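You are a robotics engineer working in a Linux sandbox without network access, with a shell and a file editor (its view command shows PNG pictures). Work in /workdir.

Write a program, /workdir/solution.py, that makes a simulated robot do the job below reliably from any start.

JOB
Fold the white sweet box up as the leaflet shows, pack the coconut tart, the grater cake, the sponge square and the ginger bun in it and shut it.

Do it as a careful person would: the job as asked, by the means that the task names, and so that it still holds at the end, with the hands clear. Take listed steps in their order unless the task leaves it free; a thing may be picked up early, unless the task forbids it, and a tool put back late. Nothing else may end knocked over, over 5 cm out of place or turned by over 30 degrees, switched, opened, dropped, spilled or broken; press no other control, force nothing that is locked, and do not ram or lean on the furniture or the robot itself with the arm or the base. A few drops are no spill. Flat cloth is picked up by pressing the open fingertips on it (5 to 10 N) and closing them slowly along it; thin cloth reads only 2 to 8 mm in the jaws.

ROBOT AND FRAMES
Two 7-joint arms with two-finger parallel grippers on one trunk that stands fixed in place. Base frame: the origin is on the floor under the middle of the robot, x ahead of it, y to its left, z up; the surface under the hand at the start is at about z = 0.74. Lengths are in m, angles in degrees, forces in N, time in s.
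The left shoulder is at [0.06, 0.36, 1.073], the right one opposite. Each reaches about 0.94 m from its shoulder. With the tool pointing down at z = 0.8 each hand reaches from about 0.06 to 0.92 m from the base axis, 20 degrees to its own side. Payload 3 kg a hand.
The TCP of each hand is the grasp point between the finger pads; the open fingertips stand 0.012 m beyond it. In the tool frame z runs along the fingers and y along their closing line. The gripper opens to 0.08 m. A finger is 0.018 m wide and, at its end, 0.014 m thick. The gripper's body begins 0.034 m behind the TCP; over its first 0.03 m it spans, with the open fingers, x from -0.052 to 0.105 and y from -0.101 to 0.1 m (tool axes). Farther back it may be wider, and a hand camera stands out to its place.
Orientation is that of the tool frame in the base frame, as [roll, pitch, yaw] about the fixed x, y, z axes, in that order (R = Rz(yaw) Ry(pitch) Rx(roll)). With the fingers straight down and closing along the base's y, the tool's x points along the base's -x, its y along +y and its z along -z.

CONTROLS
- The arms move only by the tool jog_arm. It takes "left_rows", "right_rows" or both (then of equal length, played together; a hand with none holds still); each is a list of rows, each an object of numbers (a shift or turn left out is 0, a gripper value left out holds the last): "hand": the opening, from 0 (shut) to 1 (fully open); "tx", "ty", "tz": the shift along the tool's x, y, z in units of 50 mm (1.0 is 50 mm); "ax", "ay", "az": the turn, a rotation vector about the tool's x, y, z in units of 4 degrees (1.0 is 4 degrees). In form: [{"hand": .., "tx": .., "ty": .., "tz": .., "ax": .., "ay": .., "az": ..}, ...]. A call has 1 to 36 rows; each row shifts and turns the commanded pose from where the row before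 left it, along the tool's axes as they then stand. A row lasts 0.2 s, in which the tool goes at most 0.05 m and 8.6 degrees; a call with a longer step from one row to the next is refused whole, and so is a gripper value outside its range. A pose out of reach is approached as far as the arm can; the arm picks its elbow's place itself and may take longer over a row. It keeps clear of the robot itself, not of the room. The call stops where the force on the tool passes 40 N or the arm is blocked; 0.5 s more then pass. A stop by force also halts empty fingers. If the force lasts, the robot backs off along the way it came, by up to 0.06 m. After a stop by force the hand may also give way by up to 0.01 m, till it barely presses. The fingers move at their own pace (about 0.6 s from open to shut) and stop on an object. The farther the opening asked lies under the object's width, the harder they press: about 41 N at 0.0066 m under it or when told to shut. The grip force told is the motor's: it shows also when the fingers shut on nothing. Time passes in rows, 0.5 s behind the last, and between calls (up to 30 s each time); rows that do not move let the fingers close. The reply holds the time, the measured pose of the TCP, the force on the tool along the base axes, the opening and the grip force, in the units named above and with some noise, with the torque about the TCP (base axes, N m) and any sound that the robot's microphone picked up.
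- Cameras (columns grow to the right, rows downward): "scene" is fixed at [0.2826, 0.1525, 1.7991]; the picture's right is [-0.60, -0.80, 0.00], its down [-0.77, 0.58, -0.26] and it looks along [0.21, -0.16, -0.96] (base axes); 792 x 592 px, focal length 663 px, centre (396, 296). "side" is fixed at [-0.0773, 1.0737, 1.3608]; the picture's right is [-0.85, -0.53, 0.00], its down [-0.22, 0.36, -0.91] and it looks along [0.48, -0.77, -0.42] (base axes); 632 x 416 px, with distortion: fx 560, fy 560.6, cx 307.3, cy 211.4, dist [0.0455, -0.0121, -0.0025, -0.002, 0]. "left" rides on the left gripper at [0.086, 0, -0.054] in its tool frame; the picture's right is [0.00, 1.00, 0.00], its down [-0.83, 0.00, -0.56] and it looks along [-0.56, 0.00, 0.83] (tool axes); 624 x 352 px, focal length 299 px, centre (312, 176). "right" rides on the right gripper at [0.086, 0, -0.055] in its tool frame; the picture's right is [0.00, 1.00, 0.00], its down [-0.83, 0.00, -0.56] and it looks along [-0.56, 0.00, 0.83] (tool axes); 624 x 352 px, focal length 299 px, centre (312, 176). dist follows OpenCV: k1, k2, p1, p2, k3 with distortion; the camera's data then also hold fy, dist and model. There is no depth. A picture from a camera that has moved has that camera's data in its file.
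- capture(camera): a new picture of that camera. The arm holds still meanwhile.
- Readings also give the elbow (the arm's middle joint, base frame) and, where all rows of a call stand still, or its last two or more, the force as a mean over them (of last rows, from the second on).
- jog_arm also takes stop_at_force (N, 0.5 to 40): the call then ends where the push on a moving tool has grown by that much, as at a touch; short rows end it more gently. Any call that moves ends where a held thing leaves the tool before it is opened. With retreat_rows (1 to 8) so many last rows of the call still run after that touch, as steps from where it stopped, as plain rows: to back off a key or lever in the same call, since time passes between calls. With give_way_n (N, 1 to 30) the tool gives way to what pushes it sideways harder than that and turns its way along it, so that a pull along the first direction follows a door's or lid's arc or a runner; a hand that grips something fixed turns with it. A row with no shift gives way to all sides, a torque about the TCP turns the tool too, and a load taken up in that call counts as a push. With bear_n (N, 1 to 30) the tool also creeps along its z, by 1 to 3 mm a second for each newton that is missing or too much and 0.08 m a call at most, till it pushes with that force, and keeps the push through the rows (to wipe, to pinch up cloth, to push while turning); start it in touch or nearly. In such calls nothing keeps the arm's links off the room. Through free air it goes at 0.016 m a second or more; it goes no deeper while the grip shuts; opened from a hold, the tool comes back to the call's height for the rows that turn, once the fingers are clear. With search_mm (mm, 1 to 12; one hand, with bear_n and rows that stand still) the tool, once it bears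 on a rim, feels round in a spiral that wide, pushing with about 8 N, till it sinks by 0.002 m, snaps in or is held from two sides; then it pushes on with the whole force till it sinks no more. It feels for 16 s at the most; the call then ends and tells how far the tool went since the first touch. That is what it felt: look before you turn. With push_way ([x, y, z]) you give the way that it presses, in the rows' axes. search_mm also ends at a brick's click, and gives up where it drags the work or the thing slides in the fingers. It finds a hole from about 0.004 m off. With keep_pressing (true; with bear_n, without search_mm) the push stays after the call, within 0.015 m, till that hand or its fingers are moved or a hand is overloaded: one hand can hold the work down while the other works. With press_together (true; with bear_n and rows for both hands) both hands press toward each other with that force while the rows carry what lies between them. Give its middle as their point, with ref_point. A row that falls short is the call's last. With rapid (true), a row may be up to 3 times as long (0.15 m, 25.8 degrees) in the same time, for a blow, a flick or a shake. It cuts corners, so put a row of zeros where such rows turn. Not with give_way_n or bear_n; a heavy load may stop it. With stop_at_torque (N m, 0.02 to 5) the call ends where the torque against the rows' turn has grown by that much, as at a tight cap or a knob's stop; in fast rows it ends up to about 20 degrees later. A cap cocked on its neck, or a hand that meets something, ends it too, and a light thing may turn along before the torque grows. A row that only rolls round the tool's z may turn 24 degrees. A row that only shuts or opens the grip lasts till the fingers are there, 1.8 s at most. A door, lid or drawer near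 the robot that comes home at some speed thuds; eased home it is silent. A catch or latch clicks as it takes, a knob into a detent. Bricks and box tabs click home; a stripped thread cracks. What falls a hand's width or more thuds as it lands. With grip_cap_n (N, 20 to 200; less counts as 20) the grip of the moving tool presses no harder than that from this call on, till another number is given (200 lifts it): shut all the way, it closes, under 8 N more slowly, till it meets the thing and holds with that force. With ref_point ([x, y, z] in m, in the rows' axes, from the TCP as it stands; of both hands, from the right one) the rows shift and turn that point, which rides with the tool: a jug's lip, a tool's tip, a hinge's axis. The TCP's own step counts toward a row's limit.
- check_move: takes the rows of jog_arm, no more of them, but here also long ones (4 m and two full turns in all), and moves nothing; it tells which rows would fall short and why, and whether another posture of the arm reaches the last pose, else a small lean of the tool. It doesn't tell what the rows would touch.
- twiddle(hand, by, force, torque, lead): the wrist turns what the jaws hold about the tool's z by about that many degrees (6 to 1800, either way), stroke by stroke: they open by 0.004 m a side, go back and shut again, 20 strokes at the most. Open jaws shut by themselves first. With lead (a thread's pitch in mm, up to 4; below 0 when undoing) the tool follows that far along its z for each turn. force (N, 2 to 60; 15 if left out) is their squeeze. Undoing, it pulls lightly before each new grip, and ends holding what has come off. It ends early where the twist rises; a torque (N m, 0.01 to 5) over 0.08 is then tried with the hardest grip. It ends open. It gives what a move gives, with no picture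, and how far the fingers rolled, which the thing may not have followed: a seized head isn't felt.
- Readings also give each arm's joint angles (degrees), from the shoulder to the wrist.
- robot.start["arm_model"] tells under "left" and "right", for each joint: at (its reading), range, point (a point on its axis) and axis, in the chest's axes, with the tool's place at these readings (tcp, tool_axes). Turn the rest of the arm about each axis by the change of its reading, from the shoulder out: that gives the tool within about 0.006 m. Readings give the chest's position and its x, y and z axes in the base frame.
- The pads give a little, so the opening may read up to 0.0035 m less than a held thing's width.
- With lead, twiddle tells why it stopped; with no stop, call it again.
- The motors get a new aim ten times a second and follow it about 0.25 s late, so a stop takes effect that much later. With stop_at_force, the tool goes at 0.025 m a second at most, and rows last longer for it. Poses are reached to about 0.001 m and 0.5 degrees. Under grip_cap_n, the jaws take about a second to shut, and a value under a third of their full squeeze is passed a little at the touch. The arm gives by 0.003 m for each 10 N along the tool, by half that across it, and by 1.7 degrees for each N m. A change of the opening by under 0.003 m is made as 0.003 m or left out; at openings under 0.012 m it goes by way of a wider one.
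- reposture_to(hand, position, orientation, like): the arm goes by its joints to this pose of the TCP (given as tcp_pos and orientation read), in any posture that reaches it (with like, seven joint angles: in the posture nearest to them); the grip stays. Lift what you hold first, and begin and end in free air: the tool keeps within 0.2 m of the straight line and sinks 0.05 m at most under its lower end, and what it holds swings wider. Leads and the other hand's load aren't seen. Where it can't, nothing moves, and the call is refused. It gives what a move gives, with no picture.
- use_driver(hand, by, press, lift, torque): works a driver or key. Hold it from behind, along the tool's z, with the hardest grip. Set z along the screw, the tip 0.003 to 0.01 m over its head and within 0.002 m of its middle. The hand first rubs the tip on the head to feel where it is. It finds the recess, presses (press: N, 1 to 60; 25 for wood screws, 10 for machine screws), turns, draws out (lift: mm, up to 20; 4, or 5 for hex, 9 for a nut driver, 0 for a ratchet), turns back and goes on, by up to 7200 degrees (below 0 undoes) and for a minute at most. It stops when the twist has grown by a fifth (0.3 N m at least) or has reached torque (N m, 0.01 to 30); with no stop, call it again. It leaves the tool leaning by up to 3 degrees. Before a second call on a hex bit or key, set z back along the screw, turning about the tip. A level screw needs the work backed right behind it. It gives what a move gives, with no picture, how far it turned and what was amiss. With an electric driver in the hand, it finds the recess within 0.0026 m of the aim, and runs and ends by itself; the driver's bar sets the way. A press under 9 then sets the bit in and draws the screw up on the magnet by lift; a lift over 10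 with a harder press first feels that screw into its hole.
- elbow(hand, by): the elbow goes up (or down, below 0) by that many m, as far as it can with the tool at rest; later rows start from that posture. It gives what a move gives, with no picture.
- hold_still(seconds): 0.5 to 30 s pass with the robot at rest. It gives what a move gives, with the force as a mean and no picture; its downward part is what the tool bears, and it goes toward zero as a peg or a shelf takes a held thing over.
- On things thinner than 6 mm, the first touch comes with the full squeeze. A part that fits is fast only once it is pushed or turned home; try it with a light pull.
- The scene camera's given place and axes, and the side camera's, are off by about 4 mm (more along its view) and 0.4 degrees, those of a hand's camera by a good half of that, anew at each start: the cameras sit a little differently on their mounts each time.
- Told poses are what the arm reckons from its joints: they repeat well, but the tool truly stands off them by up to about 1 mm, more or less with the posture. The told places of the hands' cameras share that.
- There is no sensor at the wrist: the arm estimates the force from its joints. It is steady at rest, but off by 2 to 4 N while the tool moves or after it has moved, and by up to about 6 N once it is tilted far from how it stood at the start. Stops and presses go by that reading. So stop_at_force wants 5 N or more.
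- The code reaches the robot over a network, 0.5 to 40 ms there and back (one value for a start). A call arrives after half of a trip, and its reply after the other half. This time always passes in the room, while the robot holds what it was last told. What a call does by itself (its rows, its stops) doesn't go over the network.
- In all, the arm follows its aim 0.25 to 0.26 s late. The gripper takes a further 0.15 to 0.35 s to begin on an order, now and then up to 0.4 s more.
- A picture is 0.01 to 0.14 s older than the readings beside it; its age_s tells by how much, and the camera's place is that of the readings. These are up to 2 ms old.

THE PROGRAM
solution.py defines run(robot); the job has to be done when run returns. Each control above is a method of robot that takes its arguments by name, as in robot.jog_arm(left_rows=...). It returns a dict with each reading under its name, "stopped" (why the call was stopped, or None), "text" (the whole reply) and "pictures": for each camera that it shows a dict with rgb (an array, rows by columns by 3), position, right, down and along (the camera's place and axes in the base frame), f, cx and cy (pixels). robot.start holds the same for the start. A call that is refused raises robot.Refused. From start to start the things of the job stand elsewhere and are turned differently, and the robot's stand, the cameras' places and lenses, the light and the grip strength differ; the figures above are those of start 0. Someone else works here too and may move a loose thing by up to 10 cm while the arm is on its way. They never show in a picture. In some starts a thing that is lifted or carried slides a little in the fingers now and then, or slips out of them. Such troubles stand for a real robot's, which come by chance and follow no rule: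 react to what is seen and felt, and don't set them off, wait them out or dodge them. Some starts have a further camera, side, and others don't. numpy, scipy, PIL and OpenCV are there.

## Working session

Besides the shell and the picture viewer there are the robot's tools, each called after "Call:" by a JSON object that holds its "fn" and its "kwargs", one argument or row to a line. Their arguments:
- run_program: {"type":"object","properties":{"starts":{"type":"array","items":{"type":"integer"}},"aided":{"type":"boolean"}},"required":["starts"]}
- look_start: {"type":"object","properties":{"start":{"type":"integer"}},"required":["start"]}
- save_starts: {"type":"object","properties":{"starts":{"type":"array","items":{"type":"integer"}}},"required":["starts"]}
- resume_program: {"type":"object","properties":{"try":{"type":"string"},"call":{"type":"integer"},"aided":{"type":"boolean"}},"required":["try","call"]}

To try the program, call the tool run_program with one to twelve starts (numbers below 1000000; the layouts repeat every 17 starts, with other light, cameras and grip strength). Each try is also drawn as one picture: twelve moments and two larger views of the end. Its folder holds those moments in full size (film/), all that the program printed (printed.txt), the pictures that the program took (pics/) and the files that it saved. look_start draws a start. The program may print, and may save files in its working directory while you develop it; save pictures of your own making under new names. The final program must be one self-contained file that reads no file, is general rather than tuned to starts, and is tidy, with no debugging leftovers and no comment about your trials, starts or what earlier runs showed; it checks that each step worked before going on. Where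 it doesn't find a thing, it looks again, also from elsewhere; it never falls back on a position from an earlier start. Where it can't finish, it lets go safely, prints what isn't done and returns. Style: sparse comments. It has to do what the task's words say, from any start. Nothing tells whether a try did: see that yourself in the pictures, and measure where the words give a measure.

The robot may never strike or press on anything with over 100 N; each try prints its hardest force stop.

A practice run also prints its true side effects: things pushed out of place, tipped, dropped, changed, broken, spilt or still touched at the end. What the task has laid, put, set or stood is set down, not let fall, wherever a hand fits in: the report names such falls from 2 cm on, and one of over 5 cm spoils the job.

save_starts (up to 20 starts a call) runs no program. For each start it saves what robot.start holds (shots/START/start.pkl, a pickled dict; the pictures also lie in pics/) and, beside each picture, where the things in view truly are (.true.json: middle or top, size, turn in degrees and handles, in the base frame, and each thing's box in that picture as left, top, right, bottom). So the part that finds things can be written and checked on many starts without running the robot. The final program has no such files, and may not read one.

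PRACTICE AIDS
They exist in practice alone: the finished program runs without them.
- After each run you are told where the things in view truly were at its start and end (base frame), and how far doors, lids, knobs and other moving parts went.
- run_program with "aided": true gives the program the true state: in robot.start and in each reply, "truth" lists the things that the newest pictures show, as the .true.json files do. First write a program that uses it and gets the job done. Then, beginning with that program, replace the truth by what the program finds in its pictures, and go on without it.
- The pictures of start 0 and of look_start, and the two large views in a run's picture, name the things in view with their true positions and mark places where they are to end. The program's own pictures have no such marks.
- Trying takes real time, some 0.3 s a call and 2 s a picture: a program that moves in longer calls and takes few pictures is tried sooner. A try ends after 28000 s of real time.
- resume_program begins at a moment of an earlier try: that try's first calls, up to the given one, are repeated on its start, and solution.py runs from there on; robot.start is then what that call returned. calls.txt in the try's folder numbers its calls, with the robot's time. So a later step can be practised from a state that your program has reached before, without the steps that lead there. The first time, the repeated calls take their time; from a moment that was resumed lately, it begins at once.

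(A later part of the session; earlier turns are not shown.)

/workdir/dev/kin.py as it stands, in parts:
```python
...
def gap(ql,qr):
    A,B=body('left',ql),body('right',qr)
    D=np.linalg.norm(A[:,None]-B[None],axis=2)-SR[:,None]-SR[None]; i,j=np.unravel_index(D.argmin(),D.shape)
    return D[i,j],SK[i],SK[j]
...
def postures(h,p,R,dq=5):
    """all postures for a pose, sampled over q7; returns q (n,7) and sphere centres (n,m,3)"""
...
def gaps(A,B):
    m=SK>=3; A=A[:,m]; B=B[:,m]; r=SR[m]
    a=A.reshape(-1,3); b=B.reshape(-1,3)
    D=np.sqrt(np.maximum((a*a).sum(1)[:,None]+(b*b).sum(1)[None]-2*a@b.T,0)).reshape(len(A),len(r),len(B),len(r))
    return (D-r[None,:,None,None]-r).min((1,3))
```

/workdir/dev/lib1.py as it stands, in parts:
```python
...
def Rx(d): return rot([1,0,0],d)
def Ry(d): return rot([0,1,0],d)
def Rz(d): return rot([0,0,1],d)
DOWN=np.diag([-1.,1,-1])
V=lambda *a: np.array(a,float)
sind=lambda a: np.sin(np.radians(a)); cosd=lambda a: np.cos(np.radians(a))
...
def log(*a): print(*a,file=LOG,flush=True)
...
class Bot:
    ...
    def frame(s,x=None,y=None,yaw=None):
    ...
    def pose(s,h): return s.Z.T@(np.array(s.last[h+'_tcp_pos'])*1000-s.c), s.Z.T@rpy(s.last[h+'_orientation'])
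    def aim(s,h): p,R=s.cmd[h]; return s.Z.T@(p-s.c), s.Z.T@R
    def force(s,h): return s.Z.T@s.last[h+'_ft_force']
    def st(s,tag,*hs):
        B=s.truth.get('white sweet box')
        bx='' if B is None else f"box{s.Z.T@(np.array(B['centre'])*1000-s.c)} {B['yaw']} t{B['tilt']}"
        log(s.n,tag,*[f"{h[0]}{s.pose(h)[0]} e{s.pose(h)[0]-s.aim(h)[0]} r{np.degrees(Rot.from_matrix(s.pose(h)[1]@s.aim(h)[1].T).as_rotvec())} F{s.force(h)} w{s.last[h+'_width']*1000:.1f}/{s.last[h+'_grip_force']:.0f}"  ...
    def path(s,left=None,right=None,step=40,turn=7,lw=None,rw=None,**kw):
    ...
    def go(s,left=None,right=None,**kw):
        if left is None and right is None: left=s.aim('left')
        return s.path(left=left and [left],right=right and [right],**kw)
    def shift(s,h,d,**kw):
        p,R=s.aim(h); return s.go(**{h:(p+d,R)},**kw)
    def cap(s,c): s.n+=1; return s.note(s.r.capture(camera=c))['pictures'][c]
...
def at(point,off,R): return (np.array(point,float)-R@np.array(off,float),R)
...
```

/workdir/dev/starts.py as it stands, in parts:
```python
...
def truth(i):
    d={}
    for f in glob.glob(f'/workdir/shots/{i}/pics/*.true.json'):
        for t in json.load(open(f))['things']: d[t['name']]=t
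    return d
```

```bash
cd /workdir; cat > /tmp/s1.py <<'E'
import sys,json; sys.path.insert(0,'/workdir/dev')
from kin import *; from geo import *; from starts import *
for r in ('018','009','005'):
    import glob
    f=glob.glob(f'/workdir/runs/{r}*/q.jsonl')
    if not f: continue
    L=[json.loads(l) for l in open(f[0])]
    g=[(d['n'],*[round(float(x)) for x in gap(np.array(d['left_joint angles']),np.array(d['right_joint angles']))]) for d in L]
    print(r,sorted(g,key=lambda x:x[1])[:4], g[8:10])
BOX=[(533,143,5),(382,224,-16),(517,191,50),(500,208,-7),(650,253,14),(615,233,-31),(603,341,6),(593,156,24),(594,172,26),(636,156,10),(635,219,5),(574,115,11),(570,195,19),(597,219,11),(564,172,41),(601,178,-2),(609,234,-19)]
def W(B,pose): Z=Rz(B[2]); return V(B[0],B[1],740)+Z@pose[0],Z@pose[1]
def best(B,l,r,nat=False):
    a=postures('left',*W(B,l),dq=8); b=postures('right',*W(B,r),dq=8)
    def f(x):
        q=x[0]; ok=(x[2][:,2]>1150)&(np.abs(q[:,4])<(100))&(q[:,3]>25)
        if nat and ok.any(): 
            c=np.where(ok,np.abs(q[:,2]),999); ok=c==c.min()
        return x[0][ok],x[1][ok]
    a,b=f(a),f(b)
    if not len(a[0]) or not len(b[0]): return -99
    return gaps(a[1],b[1]).max()
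if __name__=='__main__':
  for name,l,r in [
    ('far x',(V(139,25,12),DOWN),(V(-35,-25,15),DOWN)),
    ('far x lean',(V(139,25,12),DOWN),at((-35,-25,3),(8,0,12),Ry(-20)@DOWN)),
    ('far x lean45',(V(139,25,12),DOWN),at((-35,-25,3),(8,0,12),Rz(45)@Ry(-25)@DOWN)),
    ('far pad',(V(90,10,12),Rz(-90)@DOWN),at((-50,-35,3),(8,0,12),Rz(45)@Ry(-25)@DOWN)),
    ('near x',(V(35,25,15),DOWN),(V(-139,-25,12),DOWN)),
    ('near x lean',at((35,25,3),(-8,0,12),Ry(20)@DOWN),(V(-139,-25,12),DOWN)),
    ('near x lean45',at((35,25,3),(-8,0,12),Rz(45)@Ry(25)@DOWN),(V(-139,-25,12),DOWN)),
    ]:
    print(f'{name:14}',' '.join(f'{best(B,l,r):4.0f}' for B in BOX))
    print(f'{"   nat":14}',' '.join(f'{best(B,l,r,1):4.0f}' for B in BOX))
E
python3 /tmp/s1.py
```

```text
018 [(19, 9, 4, 5), (26, 9, 4, 5), (27, 9, 7, 7), (12, 10, 4, 5)] [(9, 11, 4, 5), (10, 12, 4, 5)]
far x            -9   -1   28   -6  -99  -99  -99   23   23  -32  -99   -9    7  -22   28  -29  -99
   nat          -45  -21   -9  -26  -99  -99  -99  -32  -32  -55  -99  -39  -38  -50   -9  -56  -99
far x lean       40   43   43   43  -99  -99  -99   43   43   26   21   40   43   31   43   26  -99
   nat           28   21   40   42  -99  -99  -99   26   26   13    4   25   25   25   40   11  -99
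far x lean45     48   48   48   48  -99   33  -99   48   48   46   39   48   48   48   48   46   34
   nat           37    9   24   42  -99   27  -99   46   46   37   38   39   39   37   39   38   25
far pad          16   16   16   16   16   16  -99   16   16   16   16   16   16   16   16   16   16
   nat            7  -23  -13    6    7   16  -99   16   16    7    6   13   13    7   -8    6   16
near x           23    6   27   -6   -9  -99  -99   27   27    7   -7   23   27    7   27   -5   -3
   nat          -40  -25   23  -31  -43  -99  -99  -22  -22  -38  -39  -33  -33  -39    7  -36  -10
near x lean      44   44   44   44   37  -99  -99   44   44   42   36   44   44   42   44   36   44
   nat           38   44   37   44   21  -99  -99   37   37   24   22   32   37   31   37   26   23
near x lean45    54   54   54   54   54  -99  -99   54   54   54   54   54   54   54   54   54   41
   nat           54   54   54   54   54  -99  -99   54   54   54   44   54   54   54   54   50   41
```

```bash
cd /workdir; cat > /tmp/s2.py <<'E'
import sys,io,contextlib; sys.path.insert(0,'/tmp')
with contextlib.redirect_stdout(io.StringIO()): from s1 import *
T=lambda yaw,lean=0: Rz(yaw)@Ry(lean)@DOWN
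for hn,r in [('up90',(V(0,-170,15),T(90))),('l10',at((0,-170,3),(8,0,12),T(90,-12))),('270',at((0,-170,3),(-8,0,12),T(270,25)))]:
  for name,l in [('far lift',(V(139,-15,12),DOWN)),('far end',(V(65,0,40),DOWN)),('near lift',(V(-139,-15,12),DOWN)),('near end',(V(-65,0,40),DOWN))]:
    print(f'{hn:5}{name:10}',' '.join(f'{best(B,l,r):3.0f}' for B in BOX),'|',' '.join(f'{best(B,l,r,1):3.0f}' for B in BOX))
E
python3 /tmp/s2.py
```

```text
up90 far lift    38  38  38  38 -99   3 -99  38  38  38  29  38  38  38  38  38  15 |  29  -7  35   3 -99 -28 -99  34  34  29  15  29  29  15  21   3 -16
up90 far end     35  35  35  35 -99  34 -99  35  35  35  35  35  35  35  35  35  35 |  32   2  14  18 -99 -33 -99  11  11  16  22  29  12   7  -2  18 -13
up90 near lift   38 -99 -14  38 -99  38 -99  33  18  38  38  38  38  38  -4  38  38 |  33 -99 -28  38 -99  38 -99  -4  -4  18  33  18   6  18 -29  38  38
up90 near end    35  35 -10  35 -99  35 -99  35  30  35  35  35  35  35   5  35  35 |  35  35 -23  35 -99  35 -99   5   5  30  15  30  21  21 -23  28  28
l10  far lift    50  50  50  50 -99  36 -99  50  50  50  50  50  50  50  50  50  48 |  50  26  38  36 -99  17 -99  26  26  50  48  35  35  43  36  36  20
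l10  far end     43  43  43  43 -99  43 -99  43  43  43  43  43  43  43  43  43  43 |  16  40  33  29 -99   8 -99  17  17  16  21  15  15   4  24  12  27
l10  near lift   50 -99   9  50 -99  50 -99  50  43  50  50  50  50  50  19  50  50 |  32 -99  -0  50 -99  48 -99  22  22  32  43  25  25  32   9  43  50
l10  near end    43  43   8  43 -99  43 -99  43  43  43  43  43  43  43  17  43  43 |  39  43   3  19 -99  43 -99  17  17  39  26  29  29  36   8  26  32
270  far lift    65  65 -99  65 -99  58  65  65  65  65  64  65  65  65 -99  65  58 |  25  55 -99  20 -99  56  55  49  49  50  56  37  37  41 -99  29  45
270  far end     27  27 -99  27 -99  27  27  27  27  27  27  27  27  27 -99  27  27 |  21  27 -99  -4 -99  27  27  27  27  27  27  27  27  19 -99   6  21
270  near lift   65 -99 -99  65 -99  65  65  65  65  65  65  65  65  65 -99  65  65 |  65 -99 -99  65 -99  22  65  65  65  65  65  65  65  65 -99  65  55
270  near end    27  27 -99  27 -99  27  27  27  27  27  27  27  27  27 -99  27  27 |  27  27 -99  27 -99   5  27  27  27  27  27  27  27  27 -99  27  12
```

```bash
cd /workdir; cat > dev/t12.py <<'E'
T=lambda yaw,lean=0: Rz(yaw)@Ry(lean)@DOWN
def ang(b,k): return b.truth['white sweet box '+k]['now']
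def press(b,h,pt,off,R,depth,w):
    kw={h[0]+'w':w}
    b.go(**{h:at(V(*pt)+V(0,0,90),off,R)},**kw); b.go(**{h:at(V(*pt)+V(0,0,5),off,R)})
    b.go(**{h:at(V(*pt)-V(0,0,depth),off,R)},step=3); b.st('hold',h)
def side(b,s,name):
    P=lambda u,v,z: (V(s*(u+8.7),v,z+12),DOWN)
    C=lambda a: V(81.5+48.5*cosd(a)+1.5*sind(a),1.5+48.5*sind(a)-1.5*cosd(a))
    v=-50
    b.go(left=P(134,v,90),lw=0); b.go(left=P(134,v,5)); b.go(left=P(134,v,0.3),step=2); b.st('down','left')
    for top in (18,30,30):
        b.go(left=P(130-8,v,0.3),step=3)
        b.path(left=[P(C(a)[0]-8,v,C(a)[1]+0.3) for a in np.linspace(0,top,top//5+2)[1:]],step=6); b.st(f'lift{top}','left','right')
        b.path(left=[P(C(top/2)[0]-3,v,C(top/2)[1]),P(134,v,3),P(134,v,0.3)],step=8); b.st('  rel')
        if ang(b,name)>10: break
    else: raise Halt
    b.frame(); v=0
    b.go(left=P(136,v,2),lw=80)
    def f(a):
        if a<=85: return P(C(a)[0]-2,v,max(2,C(a)[1]-10))
        return P(81.5+38*cosd(a)+1.5*sind(a)-1.5,v,1.5+38*sind(a)-1.5*cosd(a))
    b.path(left=[f(a) for a in (15,25,35,45)],step=8); b.st('45','left','right')
    b.path(left=[f(a) for a in (55,65,75,85,95,105,115,125,135)],step=8); b.st('135','left','right')
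    b.path(left=[f(a) for a in (120,105,90)]+[P(95,v,45),P(95,v,80)],step=15); b.st('  rel'); b.frame()
def ear(b,h,s,e):
    """s: side, e: +1 back, -1 front"""
    v0=84 if e>0 else -83
    def f(a,r=40,n=1.5+13): return (V(s*(81.5-r*sind(a)+n*cosd(a)),v0+e*(r*cosd(a)+n*sind(a)),25+12),T(0))
    p,R=f(0,n=24); b.go(**{h:(p+V(0,0,50),R)},**{h[0]+'w':0}); b.go(**{h:(p,R)})
    def g(a,r=40): return f(a,r,1.5+8.7*abs(cosd(a))+14*abs(sind(a))-0.5)
    b.path(**{h:[g(a) for a in (0,15,30,45,60,75,90)]},step=15); b.st('ear90',h)
    b.path(**{h:[g(a) for a in (105,120,135)]},step=15); b.st('ear135',h)
    b.path(**{h:[g(a) for a in (115,95,75)]},step=20); b.shift(h,V(0,0,50)); b.st('  rel')
def main(b):
    b.frame(500.2,208,-7.3)
    b.go(left=(V(139,50,200),DOWN))
    press(b,'right',(0,-168,3),(8,0,12),T(90,-12),8,80)
    side(b,1,'right side')
    side(b,-1,'left side')
    ear(b,'left',-1,1); ear(b,'left',1,1)
    b.cap('side')
    b.shift('right',V(0,0,100)); b.frame(); b.go(right=(V(0,-200,130),DOWN))
    press(b,'left',(0,160,3),(0,0,12),T(-90),6,80)
    ear(b,'right',-1,-1); ear(b,'right',1,-1)
    b.shift('left',V(0,0,100)); b.cap('side'); b.cap('left'); b.st('end')
E
cat dev/lib1.py dev/t12.py > solution.py
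```

```text
(no output)
```

Call:
{"fn": "run_program", "kwargs": {
  "starts": [3],
  "aided": true
}}

```text
start 3: the program ran to its end; ended at 25 s after 17 calls; force stops 0; side effects: sweet box inner is still touched; picture: runs/019_start3/film.png
truly, at the start (base frame, m): white sweet box middle [0.5, 0.208, 0.741], turned -7.0 degrees; coconut tart middle [0.635, -0.133, 0.762], turned 162.0 degrees; white sweet box inside top [0.501, 0.21, 0.743], turned -7.0 degrees; grater cake middle [0.609, -0.211, 0.762], turned 166.0 degrees; sponge square middle [0.583, -0.288, 0.762], turned 157.0 degrees; ginger bun middle [0.557, -0.366, 0.762], turned 162.0 degrees; cooling board middle [0.596, -0.249, 0.746], turned 162.0 degrees; white sweet box right side middle [0.606, 0.195, 0.741], turned to 0.0 degrees (shut 90.0, open 0.0); white sweet box right back ear middle [0.62, 0.304, 0.741], turned to 0.0 degrees (shut 90.0, open 0.0); white sweet box right front ear middle [0.592, 0.083, 0.741], turned to -0.0 degrees (shut 90.0, open 0.0); leaflet middle [0.872, 0.054, 0.873], turned -83.0 degrees; white sweet box back wall middle [0.514, 0.318, 0.741], turned to -0.0 degrees (shut 90.0, open 0.0); white sweet box front wall middle [0.486, 0.098, 0.741], turned to -0.0 degrees (shut 90.0, open 0.0); white sweet box wall top middle [0.483, 0.07, 0.741], turned to -0.0 degrees (shut 90.0, open 0.0); white sweet box right lid wing middle [0.623, 0.415, 0.741], turned to 0.0 degrees (shut 90.0, open 0.0); white sweet box inner wall middle [0.48, 0.043, 0.741], turned to 0.0 degrees (shut 90.0, open 0.0)
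truly, at the end (base frame, m): white sweet box middle [0.495, 0.211, 0.742], turned -6.0 degrees; coconut tart middle [0.635, -0.133, 0.762], turned 162.0 degrees; white sweet box inside top [0.495, 0.212, 0.743], turned -6.0 degrees; grater cake middle [0.609, -0.211, 0.762], turned 166.0 degrees; sponge square middle [0.583, -0.288, 0.762], turned 157.0 degrees; ginger bun middle [0.557, -0.366, 0.762], turned 162.0 degrees; white sweet box inner wall middle [0.479, 0.045, 0.741], turned to 0.3 degrees (shut 90.0, open 0.0); white sweet box wall top middle [0.482, 0.072, 0.741], turned to 0.1 degrees (shut 90.0, open 0.0); white sweet box front wall middle [0.484, 0.1, 0.742], turned to -0.4 degrees (shut 90.0, open 0.0); white sweet box right front ear middle [0.59, 0.089, 0.742], turned to -0.0 degrees (shut 90.0, open 0.0); white sweet box right side middle [0.601, 0.201, 0.742], turned to -0.1 degrees (shut 90.0, open 0.0); white sweet box left front ear middle [0.379, 0.109, 0.742], turned to 0.0 degrees (shut 90.0, open 0.0); white sweet box right back ear middle [0.611, 0.311, 0.742], turned to 0.1 degrees (shut 90.0, open 0.0); white sweet box left side middle [0.389, 0.221, 0.742], turned to -0.0 degrees (shut 90.0, open 0.0); white sweet box back wall middle [0.506, 0.322, 0.742], turned to 0.0 degrees (shut 90.0, open 0.0); leaflet middle [0.872, 0.054, 0.873], turned -83.0 degrees
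truly, parts that move: white sweet box right side turns from 90 (shut) to 0 (open) degrees: 0 at the start, -0.1 to 2 on the way, -0.1 at the end; white sweet box right back ear turns from 90 (shut) to 0 (open) degrees: 0 at the start, 0 to 0.1 on the way, 0.1 at the end; white sweet box right front ear turns from 90 (shut) to 0 (open) degrees: -0 at the start, -0 to -0 on the way, -0 at the end; white sweet box back wall turns from 90 (shut) to 0 (open) degrees: -0 at the start, -0.1 to -0 on the way, 0 at the end; white sweet box front wall turns from 90 (shut) to 0 (open) degrees: -0 at the start, -0.6 to -0 on the way, -0.4 at the end; white sweet box wall top turns from 90 (shut) to 0 (open) degrees: -0 at the start, -0.3 to 0.1 on the way, 0.1 at the end; white sweet box right lid wing turns from 90 (shut) to 0 (open) degrees: 0 at the start, 0 to 0 on the way, -0 at the end; white sweet box inner wall turns from 90 (shut) to 0 (open) degrees: 0 at the start, 0 to 0.4 on the way, 0.3 at the end
```

```bash
cd /workdir; cat $(ls -d runs/* | tail -1)/log.txt
```

```text
frame 500.2 208 -7.3
4 hold r[   0.2 -162.9   16.5] e[ 0.2 -0.2  8.1] r[ 0.1 -0.  -0.1] F[-2.2 -2.7 19.3] w79.9/0  box[0.8 0.1 2. ] -7.0 t0
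7 down l[142.2 -50.5  12.2] e[-0.5 -0.5 -0.1] r[0.1 0.1 0.2] F[0.8 1.3 1.8] w0.0/34  box[0.8 0.1 2. ] -7.0 t0
9 lift18 l[128.5 -50.2  27.6] e[-0.3 -0.2  0.2] r[0.1 0.  0.2] F[ 1.1  1.5 -0.8] w0.0/34 r[  -0.4 -161.3   16.4] e[-0.4  1.4  8. ] r[0.2 0.  0.6] F[-1.3 -2.5 19.3] w79.9/0  box[-3.4  1.6  2. ] -6.0 t0
10   rel  box[-3.4  1.6  2. ] -6.0 t0
12 lift30 l[124.6 -50.4  37. ] e[-0.3 -0.4  0.2] r[0.1 0.1 0.2] F[ 1.3 -0.4 -0.5] w0.0/34 r[  -0.6 -161.2   16.4] e[-0.6  1.5  8. ] r[0.2 0.  0.6] F[-2.2 -1.  18.2] w79.9/0  box[-4.4  1.5  2. ] -6.0 t0
13   rel  box[-4.4  1.5  2. ] -6.0 t0
15 lift30 l[124.8 -50.3  36.6] e[-0.1 -0.3 -0.2] r[0.1 0.1 0.2] F[ 1.8 -0.2 -2.6] w0.0/34 r[  -0.7 -160.9   16.4] e[-0.7  1.8  8. ] r[0.3 0.  0.7] F[-2.5 -1.1 18. ] w79.9/0  box[-5.5  2.3  2. ] -6.0 t0
16   rel  box[-5.5  2.3  2. ] -6.0 t0
16 halt l[142.6 -50.2  12.8] e[-0.1 -0.2  0.5] r[0.1 0.1 0.2] F[ 1.7 -0.3 -0.8] w0.0/34 r[  -0.7 -160.9   16.4] e[-0.7  1.8  8. ] r[0.3 0.  0.7] F[-2.9 -1.2 18.2] w79.9/0  box[-5.5  2.3  2. ] -6.0 t0
```

```bash
cd /workdir; python3 - <<'E'
s=open('dev/t12.py').read()
s=s[:s.index('def main')]+'''def main(b):
    b.frame(500.2,208,-7.3)
    b.go(left=(V(139,50,200),DOWN))
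    press(b,'right',(0,-168,3),(8,0,12),T(90,-12),10,80)
    C=lambda a: V(81.5+48.5*cosd(a)+1.5*sind(a),1.5+48.5*sind(a)-1.5*cosd(a))
    for R,off,w,v in ((DOWN,(8.7,0,12),0,-50),(Ry(2.6)@T(-90),(0,40,12),80,-30)):
        P=lambda u,z: at((u,v,z),off,R)
        b.go(left=P(134,90),lw=w); b.go(left=P(134,5)); b.go(left=P(134,0.3),step=2); b.st('down','left')
        b.go(left=P(126,0.3),step=3); b.st('in4','left')
        b.go(left=P(119,0.3),step=3); b.st('in11','left','right')
        for a in (3,7,12,18,25):
            b.go(left=P(C(a)[0]-11,C(a)[1]+0.3),step=6); b.st(f'lift{a}','left')
        b.go(left=P(134,15),step=6); b.st('rel'); b.frame()
'''
open('dev/t13.py','w').write(s)
E
cat dev/lib1.py dev/t13.py > solution.py
```

```text
(no output)
```

Call:
{"fn": "run_program", "kwargs": {
  "starts": [3],
  "aided": true
}}

```text
start 3: the program ran to its end; ended at 31 s after 26 calls; force stops 0; side effects: sweet box inner is still touched; picture: runs/020_start3/film.png
truly, at the start (base frame, m): white sweet box middle [0.5, 0.208, 0.741], turned -7.0 degrees; coconut tart middle [0.635, -0.133, 0.762], turned 162.0 degrees; white sweet box inside top [0.501, 0.21, 0.743], turned -7.0 degrees; grater cake middle [0.609, -0.211, 0.762], turned 166.0 degrees; sponge square middle [0.583, -0.288, 0.762], turned 157.0 degrees; ginger bun middle [0.557, -0.366, 0.762], turned 162.0 degrees; cooling board middle [0.596, -0.249, 0.746], turned 162.0 degrees; white sweet box right side middle [0.606, 0.195, 0.741], turned to 0.0 degrees (shut 90.0, open 0.0); white sweet box right back ear middle [0.62, 0.304, 0.741], turned to 0.0 degrees (shut 90.0, open 0.0); white sweet box right front ear middle [0.592, 0.083, 0.741], turned to -0.0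 degrees (shut 90.0, open 0.0); leaflet middle [0.872, 0.054, 0.873], turned -83.0 degrees; white sweet box back wall middle [0.514, 0.318, 0.741], turned to -0.0 degrees (shut 90.0, open 0.0); white sweet box front wall middle [0.486, 0.098, 0.741], turned to -0.0 degrees (shut 90.0, open 0.0); white sweet box wall top middle [0.483, 0.07, 0.741], turned to -0.0 degrees (shut 90.0, open 0.0); white sweet box right lid wing middle [0.623, 0.415, 0.741], turned to 0.0 degrees (shut 90.0, open 0.0); white sweet box inner wall middle [0.48, 0.043, 0.741], turned to 0.0 degrees (shut 90.0, open 0.0)
truly, at the end (base frame, m): white sweet box middle [0.489, 0.211, 0.742], turned -4.0 degrees; coconut tart middle [0.635, -0.133, 0.762], turned 162.0 degrees; white sweet box inside top [0.489, 0.213, 0.743], turned -4.0 degrees; grater cake middle [0.609, -0.211, 0.762], turned 166.0 degrees; sponge square middle [0.583, -0.288, 0.762], turned 157.0 degrees; ginger bun middle [0.557, -0.366, 0.762], turned 162.0 degrees; white sweet box inner wall middle [0.478, 0.045, 0.741], turned to 0.4 degrees (shut 90.0, open 0.0); white sweet box wall top middle [0.48, 0.072, 0.741], turned to 0.0 degrees (shut 90.0, open 0.0); white sweet box right side middle [0.595, 0.204, 0.742], turned to -0.2 degrees (shut 90.0, open 0.0); white sweet box front wall middle [0.481, 0.1, 0.742], turned to -0.4 degrees (shut 90.0, open 0.0); white sweet box right front ear middle [0.587, 0.092, 0.742], turned to 1.0 degrees (shut 90.0, open 0.0); white sweet box left front ear middle [0.376, 0.106, 0.742], turned to 0.3 degrees (shut 90.0, open 0.0); white sweet box right back ear middle [0.602, 0.314, 0.742], turned to 0.1 degrees (shut 90.0, open 0.0); white sweet box back wall middle [0.496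, 0.322, 0.742], turned to -0.0 degrees (shut 90.0, open 0.0); white sweet box left side middle [0.383, 0.218, 0.742], turned to -0.0 degrees (shut 90.0, open 0.0); white sweet box left back ear middle [0.39, 0.328, 0.742], turned to -0.0 degrees (shut 90.0, open 0.0)
truly, parts that move: white sweet box right side turns from 90 (shut) to 0 (open) degrees: 0 at the start, -0.2 to 12 on the way, -0.2 at the end; white sweet box right back ear turns from 90 (shut) to 0 (open) degrees: 0 at the start, 0 to 0.1 on the way, 0.1 at the end; white sweet box right front ear turns from 90 (shut) to 0 (open) degrees: -0 at the start, -0 to 1 on the way, 1 at the end; white sweet box back wall turns from 90 (shut) to 0 (open) degrees: -0 at the start, -1.9 to 0.1 on the way, -0 at the end; white sweet box front wall turns from 90 (shut) to 0 (open) degrees: -0 at the start, -1.7 to -0 on the way, -0.4 at the end; white sweet box wall top turns from 90 (shut) to 0 (open) degrees: -0 at the start, -0.4 to 1.8 on the way, 0 at the end; white sweet box right lid wing turns from 90 (shut) to 0 (open) degrees: 0 at the start, 0 to 0 on the way, -0 at the end; white sweet box inner wall turns from 90 (shut) to 0 (open) degrees: 0 at the start, 0 to 2.5 on the way, 0.4 at the end
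```

```bash
cd /workdir; cat $(ls -d runs/* | tail -1)/log.txt
```

```text
frame 500.2 208 -7.3
4 hold r[   0.3 -162.8   16.4] e[ 0.3 -0.1 10. ] r[ 0.1 -0.  -0.1] F[-3.4 -4.  23.7] w79.9/0  box[0.8 0.1 2. ] -7.0 t0
7 down l[142.8 -49.9  12.4] e[0.1 0.1 0.1] r[0.2 0.1 0.2] F[0.6 1.1 2.3] w0.0/34  box[0.8 0.1 2. ] -7.0 t0
8 in4 l[138.3 -48.5  13.8] e[3.6 1.5 1.5] r[ 0.2 -0.4  0.3] F[11.   3.6  0.6] w0.0/34 RS=1.7 box[-1.3  0.8  2. ] -7.0 t0
9 in11 l[134.5 -46.1  14.9] e[6.8 3.9 2.6] r[ 0.3 -0.9  0.5] F[18.4  8.1  0.6] w0.0/34 r[  -1.  -161.8   16.3] e[-1.   0.8  9.9] r[ 0. -0.  1.] F[-4.9 -4.9 24.5] w79.9/0 RS=3.0 box[-5.4  1.3  2. ] -6.0 t0
10 lift3 l[133.7 -45.8  16.9] e[6.  4.2 2.1] r[ 0.3 -0.8  0.4] F[16.6  7.8 -0.8] w0.0/34 RS=5.2 box[-6.4  1.2  2. ] -6.0 t0
11 lift7 l[127.2 -50.6  18.2] e[-0.4 -0.6 -0. ] r[ 0.2 -0.1  0.2] F[1.3 1.8 0.7] w0.0/34  box[-5.4  1.3  2. ] -6.0 t0
12 lift12 l[126.5 -49.9  22.2] e[-0.5  0.1 -0.2] r[0.1 0.  0.2] F[ 2.1  2.5 -0.9] w0.0/34  box[-4.4  1.5  2. ] -6.0 t0
13 lift18 l[125.2 -50.   27.1] e[-0.6 -0.  -0.3] r[0.2 0.  0.2] F[ 1.3  3.  -0.9] w0.0/35  box[-4.4  1.5  2. ] -6.0 t0
14 lift25 l[123.9 -50.2  32.9] e[ 0.1 -0.2 -0. ] r[0.1 0.  0.2] F[ 1.4  3.4 -1. ] w0.0/34  box[-4.4  1.5  2. ] -6.0 t0
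15 rel  box[-4.4  1.5  2. ] -6.0 t0
frame 496.0 210.0 -5.87
18 down l[ 94.2 -30.4  14.3] e[-0.4 -0.4  0.2] r[-0.  -0.   0.1] F[1.6 1.3 0.2] w79.9/0  box[0. 0. 2.] -6.0 t0
19 in4 l[ 89.2 -29.1  14.7] e[2.7 0.9 0.6] r[ 0.  -0.4  0.2] F[10.2  1.5 -1.1] w79.9/1 RS=1.0 box[-1.  -0.1  2. ] -6.0 t0
20 in11 l[ 85.3 -26.9  15.5] e[5.7 3.1 1.4] r[ 0.  -0.7  0.8] F[15.2  5.6 -1.2] w79.9/1 r[  -0.9 -162.3   16.3] e[-1.2  1.8  9.9] r[ 0.2 -0.   1.2] F[-4.8 -2.7 23.9] w79.9/0 RS=1.9 box[-6.1  0.4  2. ] -4.0 t0
21 lift3 l[ 84.7 -26.8  17.6] e[5.1 3.2 1. ] r[ 0.1 -0.6  0.8] F[14.9  5.7 -2.9] w79.9/1 RS=3.9 box[-6.1  0.4  2. ] -4.0 t0
22 lift7 l[ 84.5 -27.   21. ] e[5.1 3.  1. ] r[ 0.2 -0.6  0.9] F[14.4  6.4 -2.9] w79.9/0 RS=6.8 FW=-1.2 box[-6.1  0.4  3. ] -4.0 t0
23 lift12 l[ 84.2 -27.2  25.6] e[5.4 2.8 1.4] r[ 0.2 -0.5  0.9] F[14.  6. -3.] w79.9/1 RS=9.6 BW=-1.6 FW=-1.6 WT=1.0 IW=1.7 box[-6.1  0.4  6. ] -4.0 t1
24 lift18 l[ 82.2 -26.3  30.5] e[4.5 3.7 1.3] r[ 0.1 -0.5  0.8] F[14.2  5.4 -2.3] w79.9/2 RS=12.0 BW=-1.9 FW=-1.7 WT=1.8 IW=2.5 box[-8.1  0.2  9. ] -4.0 t2
25 lift25 l[ 75.4 -30.   34.6] e[-0.3 -0.  -0.1] r[ 0.1 -0.1  0.1] F[ 2.1 -0.3 -0.5] w79.9/0 RF=1.0 box[-8.1  0.2  2. ] -4.0 t0
26 rel RF=1.0 box[-7.1  0.3  2. ] -4.0 t0
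frame 489.0 211.0 -3.83
```

```bash
cd /workdir; python3 - <<'E'
s=open('dev/t12.py').read()
s=s[:s.index('def side')]+'''def main(b):
    b.frame(500.2,208,-7.3)
    b.go(left=(V(145,100,200),DOWN))
    press(b,'right',(-52,-25,3),(8,0,12),T(45,-25),8,70); b.shift('right',V(4,0,0))
    C=lambda a: V(81.5+48.5*cosd(a)+1.5*sind(a),1.5+48.5*sind(a)-1.5*cosd(a))
    for name,R,off,w,v,z0,dn in (('x',DOWN,(8.7,0,12),0,0,-0.7,0),('xopen',DOWN,(8.7,0,12),80,20,-0.7,0),('x5',T(0,4),(8.7,0,12),0,0,0.5,0),('pad',Ry(2.8)@T(-90),(0,40,12),80,15,0,0),('padpress',Ry(4)@T(-90),(0,40,12),80,15,0.5,7),
            ('padlean',Rx(-15)@Ry(4)@T(-90),(8.7,40,12),80,15,0.5,0),('padleanpress',Rx(-15)@Ry(4)@T(-90),(8.7,40,12),80,15,0.5,7),('corner',T(-10,0),(8.7,14,12),0,0,-0.7,0)):
        P=lambda u,z: at((u,v,z),off,R)
        b.go(left=P(134,40),lw=w); b.go(left=P(134,5)); b.go(left=P(134,z0),step=2); F0=b.force('left'); z=(b.pose('left')[0]+R@off)[2]
        b.go(left=P(122,z0),step=3)
        if dn: b.go(left=P(122,z0-dn),step=3); b.st('   dn','left')
        b.go(left=P(C(10)[0]-8,C(10)[1]),step=2.5); out=[]
        for sq in (7,6,5,4,3,2,1,0,-1):
            a=ang(b,'right side')
            if a<4: break
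            out.append(f"{a}:{(b.pose('left')[0]-b.aim('left')[0])[0]:.1f}{np.round(b.force('left')-F0)}")
            b.go(left=P(C(10)[0]-sq,C(10)[1]))
        log(name,round(z,1),*out[:1],'..',*out[-2:])
        b.go(left=P(136,10),step=6); b.st('rel'); b.frame()
'''
open('dev/t13.py','w').write(s)
E
cat dev/lib1.py dev/t13.py > solution.py
```

```text
(no output)
```

Call:
{"fn": "run_program", "kwargs": {
  "starts": [3],
  "aided": true
}}

```text
start 3: the program ran to its end; ended at 54 s after 46 calls; force stops 1, the hardest at 40 N; side effects: sweet box is still touched; picture: runs/021_start3/film.png
truly, at the start (base frame, m): white sweet box middle [0.5, 0.208, 0.741], turned -7.0 degrees; coconut tart middle [0.635, -0.133, 0.762], turned 162.0 degrees; white sweet box inside top [0.501, 0.21, 0.743], turned -7.0 degrees; grater cake middle [0.609, -0.211, 0.762], turned 166.0 degrees; sponge square middle [0.583, -0.288, 0.762], turned 157.0 degrees; ginger bun middle [0.557, -0.366, 0.762], turned 162.0 degrees; cooling board middle [0.596, -0.249, 0.746], turned 162.0 degrees; white sweet box right side middle [0.606, 0.195, 0.741], turned to 0.0 degrees (shut 90.0, open 0.0); white sweet box right back ear middle [0.62, 0.304, 0.741], turned to 0.0 degrees (shut 90.0, open 0.0); white sweet box right front ear middle [0.592, 0.083, 0.741], turned to -0.0 degrees (shut 90.0, open 0.0); leaflet middle [0.872, 0.054, 0.873], turned -83.0 degrees; white sweet box back wall middle [0.514, 0.318, 0.741], turned to -0.0 degrees (shut 90.0, open 0.0); white sweet box front wall middle [0.486, 0.098, 0.741], turned to -0.0 degrees (shut 90.0, open 0.0); white sweet box wall top middle [0.483, 0.07, 0.741], turned to -0.0 degrees (shut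 90.0, open 0.0); white sweet box right lid wing middle [0.623, 0.415, 0.741], turned to 0.0 degrees (shut 90.0, open 0.0); white sweet box inner wall middle [0.48, 0.043, 0.741], turned to 0.0 degrees (shut 90.0, open 0.0)
truly, at the end (base frame, m): white sweet box middle [0.497, 0.213, 0.741], turned -5.0 degrees; coconut tart middle [0.635, -0.133, 0.762], turned 162.0 degrees; white sweet box inside top [0.497, 0.215, 0.743], turned -5.0 degrees; grater cake middle [0.609, -0.211, 0.762], turned 166.0 degrees; sponge square middle [0.583, -0.288, 0.762], turned 157.0 degrees; ginger bun middle [0.557, -0.366, 0.762], turned 162.0 degrees; white sweet box right side middle [0.602, 0.205, 0.741], turned to 0.0 degrees (shut 90.0, open 0.0); white sweet box left side middle [0.391, 0.222, 0.742], turned to 0.2 degrees (shut 90.0, open 0.0); white sweet box front wall middle [0.488, 0.102, 0.742], turned to 0.1 degrees (shut 90.0, open 0.0); white sweet box right back ear middle [0.611, 0.315, 0.742], turned to 0.2 degrees (shut 90.0, open 0.0); white sweet box left front ear middle [0.382, 0.11, 0.742], turned to 0.3 degrees (shut 90.0, open 0.0); white sweet box wall top middle [0.485, 0.075, 0.742], turned to -0.0 degrees (shut 90.0, open 0.0); white sweet box right front ear middle [0.593, 0.093, 0.742], turned to 0.1 degrees (shut 90.0, open 0.0); white sweet box back wall middle [0.506, 0.324, 0.742], turned to -0.0 degrees (shut 90.0, open 0.0); white sweet box left back ear middle [0.4, 0.332, 0.742], turned to 0.2 degrees (shut 90.0, open 0.0); white sweet box inner wall middle [0.483, 0.047, 0.742], turned to -0.0 degrees (shut 90.0, open 0.0)
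truly, parts that move: white sweet box right side turns from 90 (shut) to 0 (open) degrees: 0 at the start, 0 to 11.3 on the way, 0 at the end; white sweet box right back ear turns from 90 (shut) to 0 (open) degrees: 0 at the start, 0 to 0.2 on the way, 0.2 at the end; white sweet box right front ear turns from 90 (shut) to 0 (open) degrees: -0 at the start, -0 to 0.1 on the way, 0.1 at the end; white sweet box back wall turns from 90 (shut) to 0 (open) degrees: -0 at the start, -0 to -0 on the way, -0 at the end; white sweet box front wall turns from 90 (shut) to 0 (open) degrees: -0 at the start, -0 to 0.1 on the way, 0.1 at the end; white sweet box wall top turns from 90 (shut) to 0 (open) degrees: -0 at the start, -0 to -0 on the way, -0 at the end; white sweet box right lid wing turns from 90 (shut) to 0 (open) degrees: 0 at the start, 0 to 0 on the way, 0 at the end; white sweet box inner wall turns from 90 (shut) to 0 (open) degrees: 0 at the start, 0 to 0 on the way, -0 at the end
```

```bash
cd /workdir; cat $(ls -d runs/* | tail -1)/log.txt | grep -v ^frame
```

```text
4 hold r[-49.9 -23.1  17.4] e[0.6 0.3 8.1] r[ 0.1 -0.  -0.2] F[-0.8 -4.3 18. ] w70.0/0  box[0.8 0.1 1. ] -7.0 t0
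x 0.0 ..
11 rel  box[-1.7  3.8  1. ] -6.0 t0
xopen -0.1 ..
17 rel  box[-1.  -0.1  1. ] -6.0 t0
x5 1.0 ..
23 rel  box[-0.1  1.   1. ] -6.0 t0
pad 0.1 10.5:4.9[13.  2. -7.] .. 9.6:2.2[ 8.  1. -7.] 8.2:1.4[ 5.  1. -8.]
34 rel  box[-2.  -0.2  1. ] -5.0 t0
39    dn l[88.4 16.7 13.8] e[5.4 1.7 5.5] r[ 0.  -1.9  0.4] F[12.2  4.8 10. ] w79.9/0  box[-1.1  0.9  1. ] -5.0 t0
45 STOP stopped in row 1 (right hand): the force on the tool passed its limit at 40 N (the readings are from after the stop); the commanded pose is now the measured one
45 halt l[87.2 14.5 23. ] e[0. 0. 0.] r[0. 0. 0.] F[1.4 0.5 0.4] w79.9/0 r[-45.4 -24.2  17.7] e[-2.7  2.   8.4] r[-0. -0.  0.] F[2.  1.8 1.2] w70.0/0  box[1.  0.1 1. ] -5.0 t0
```

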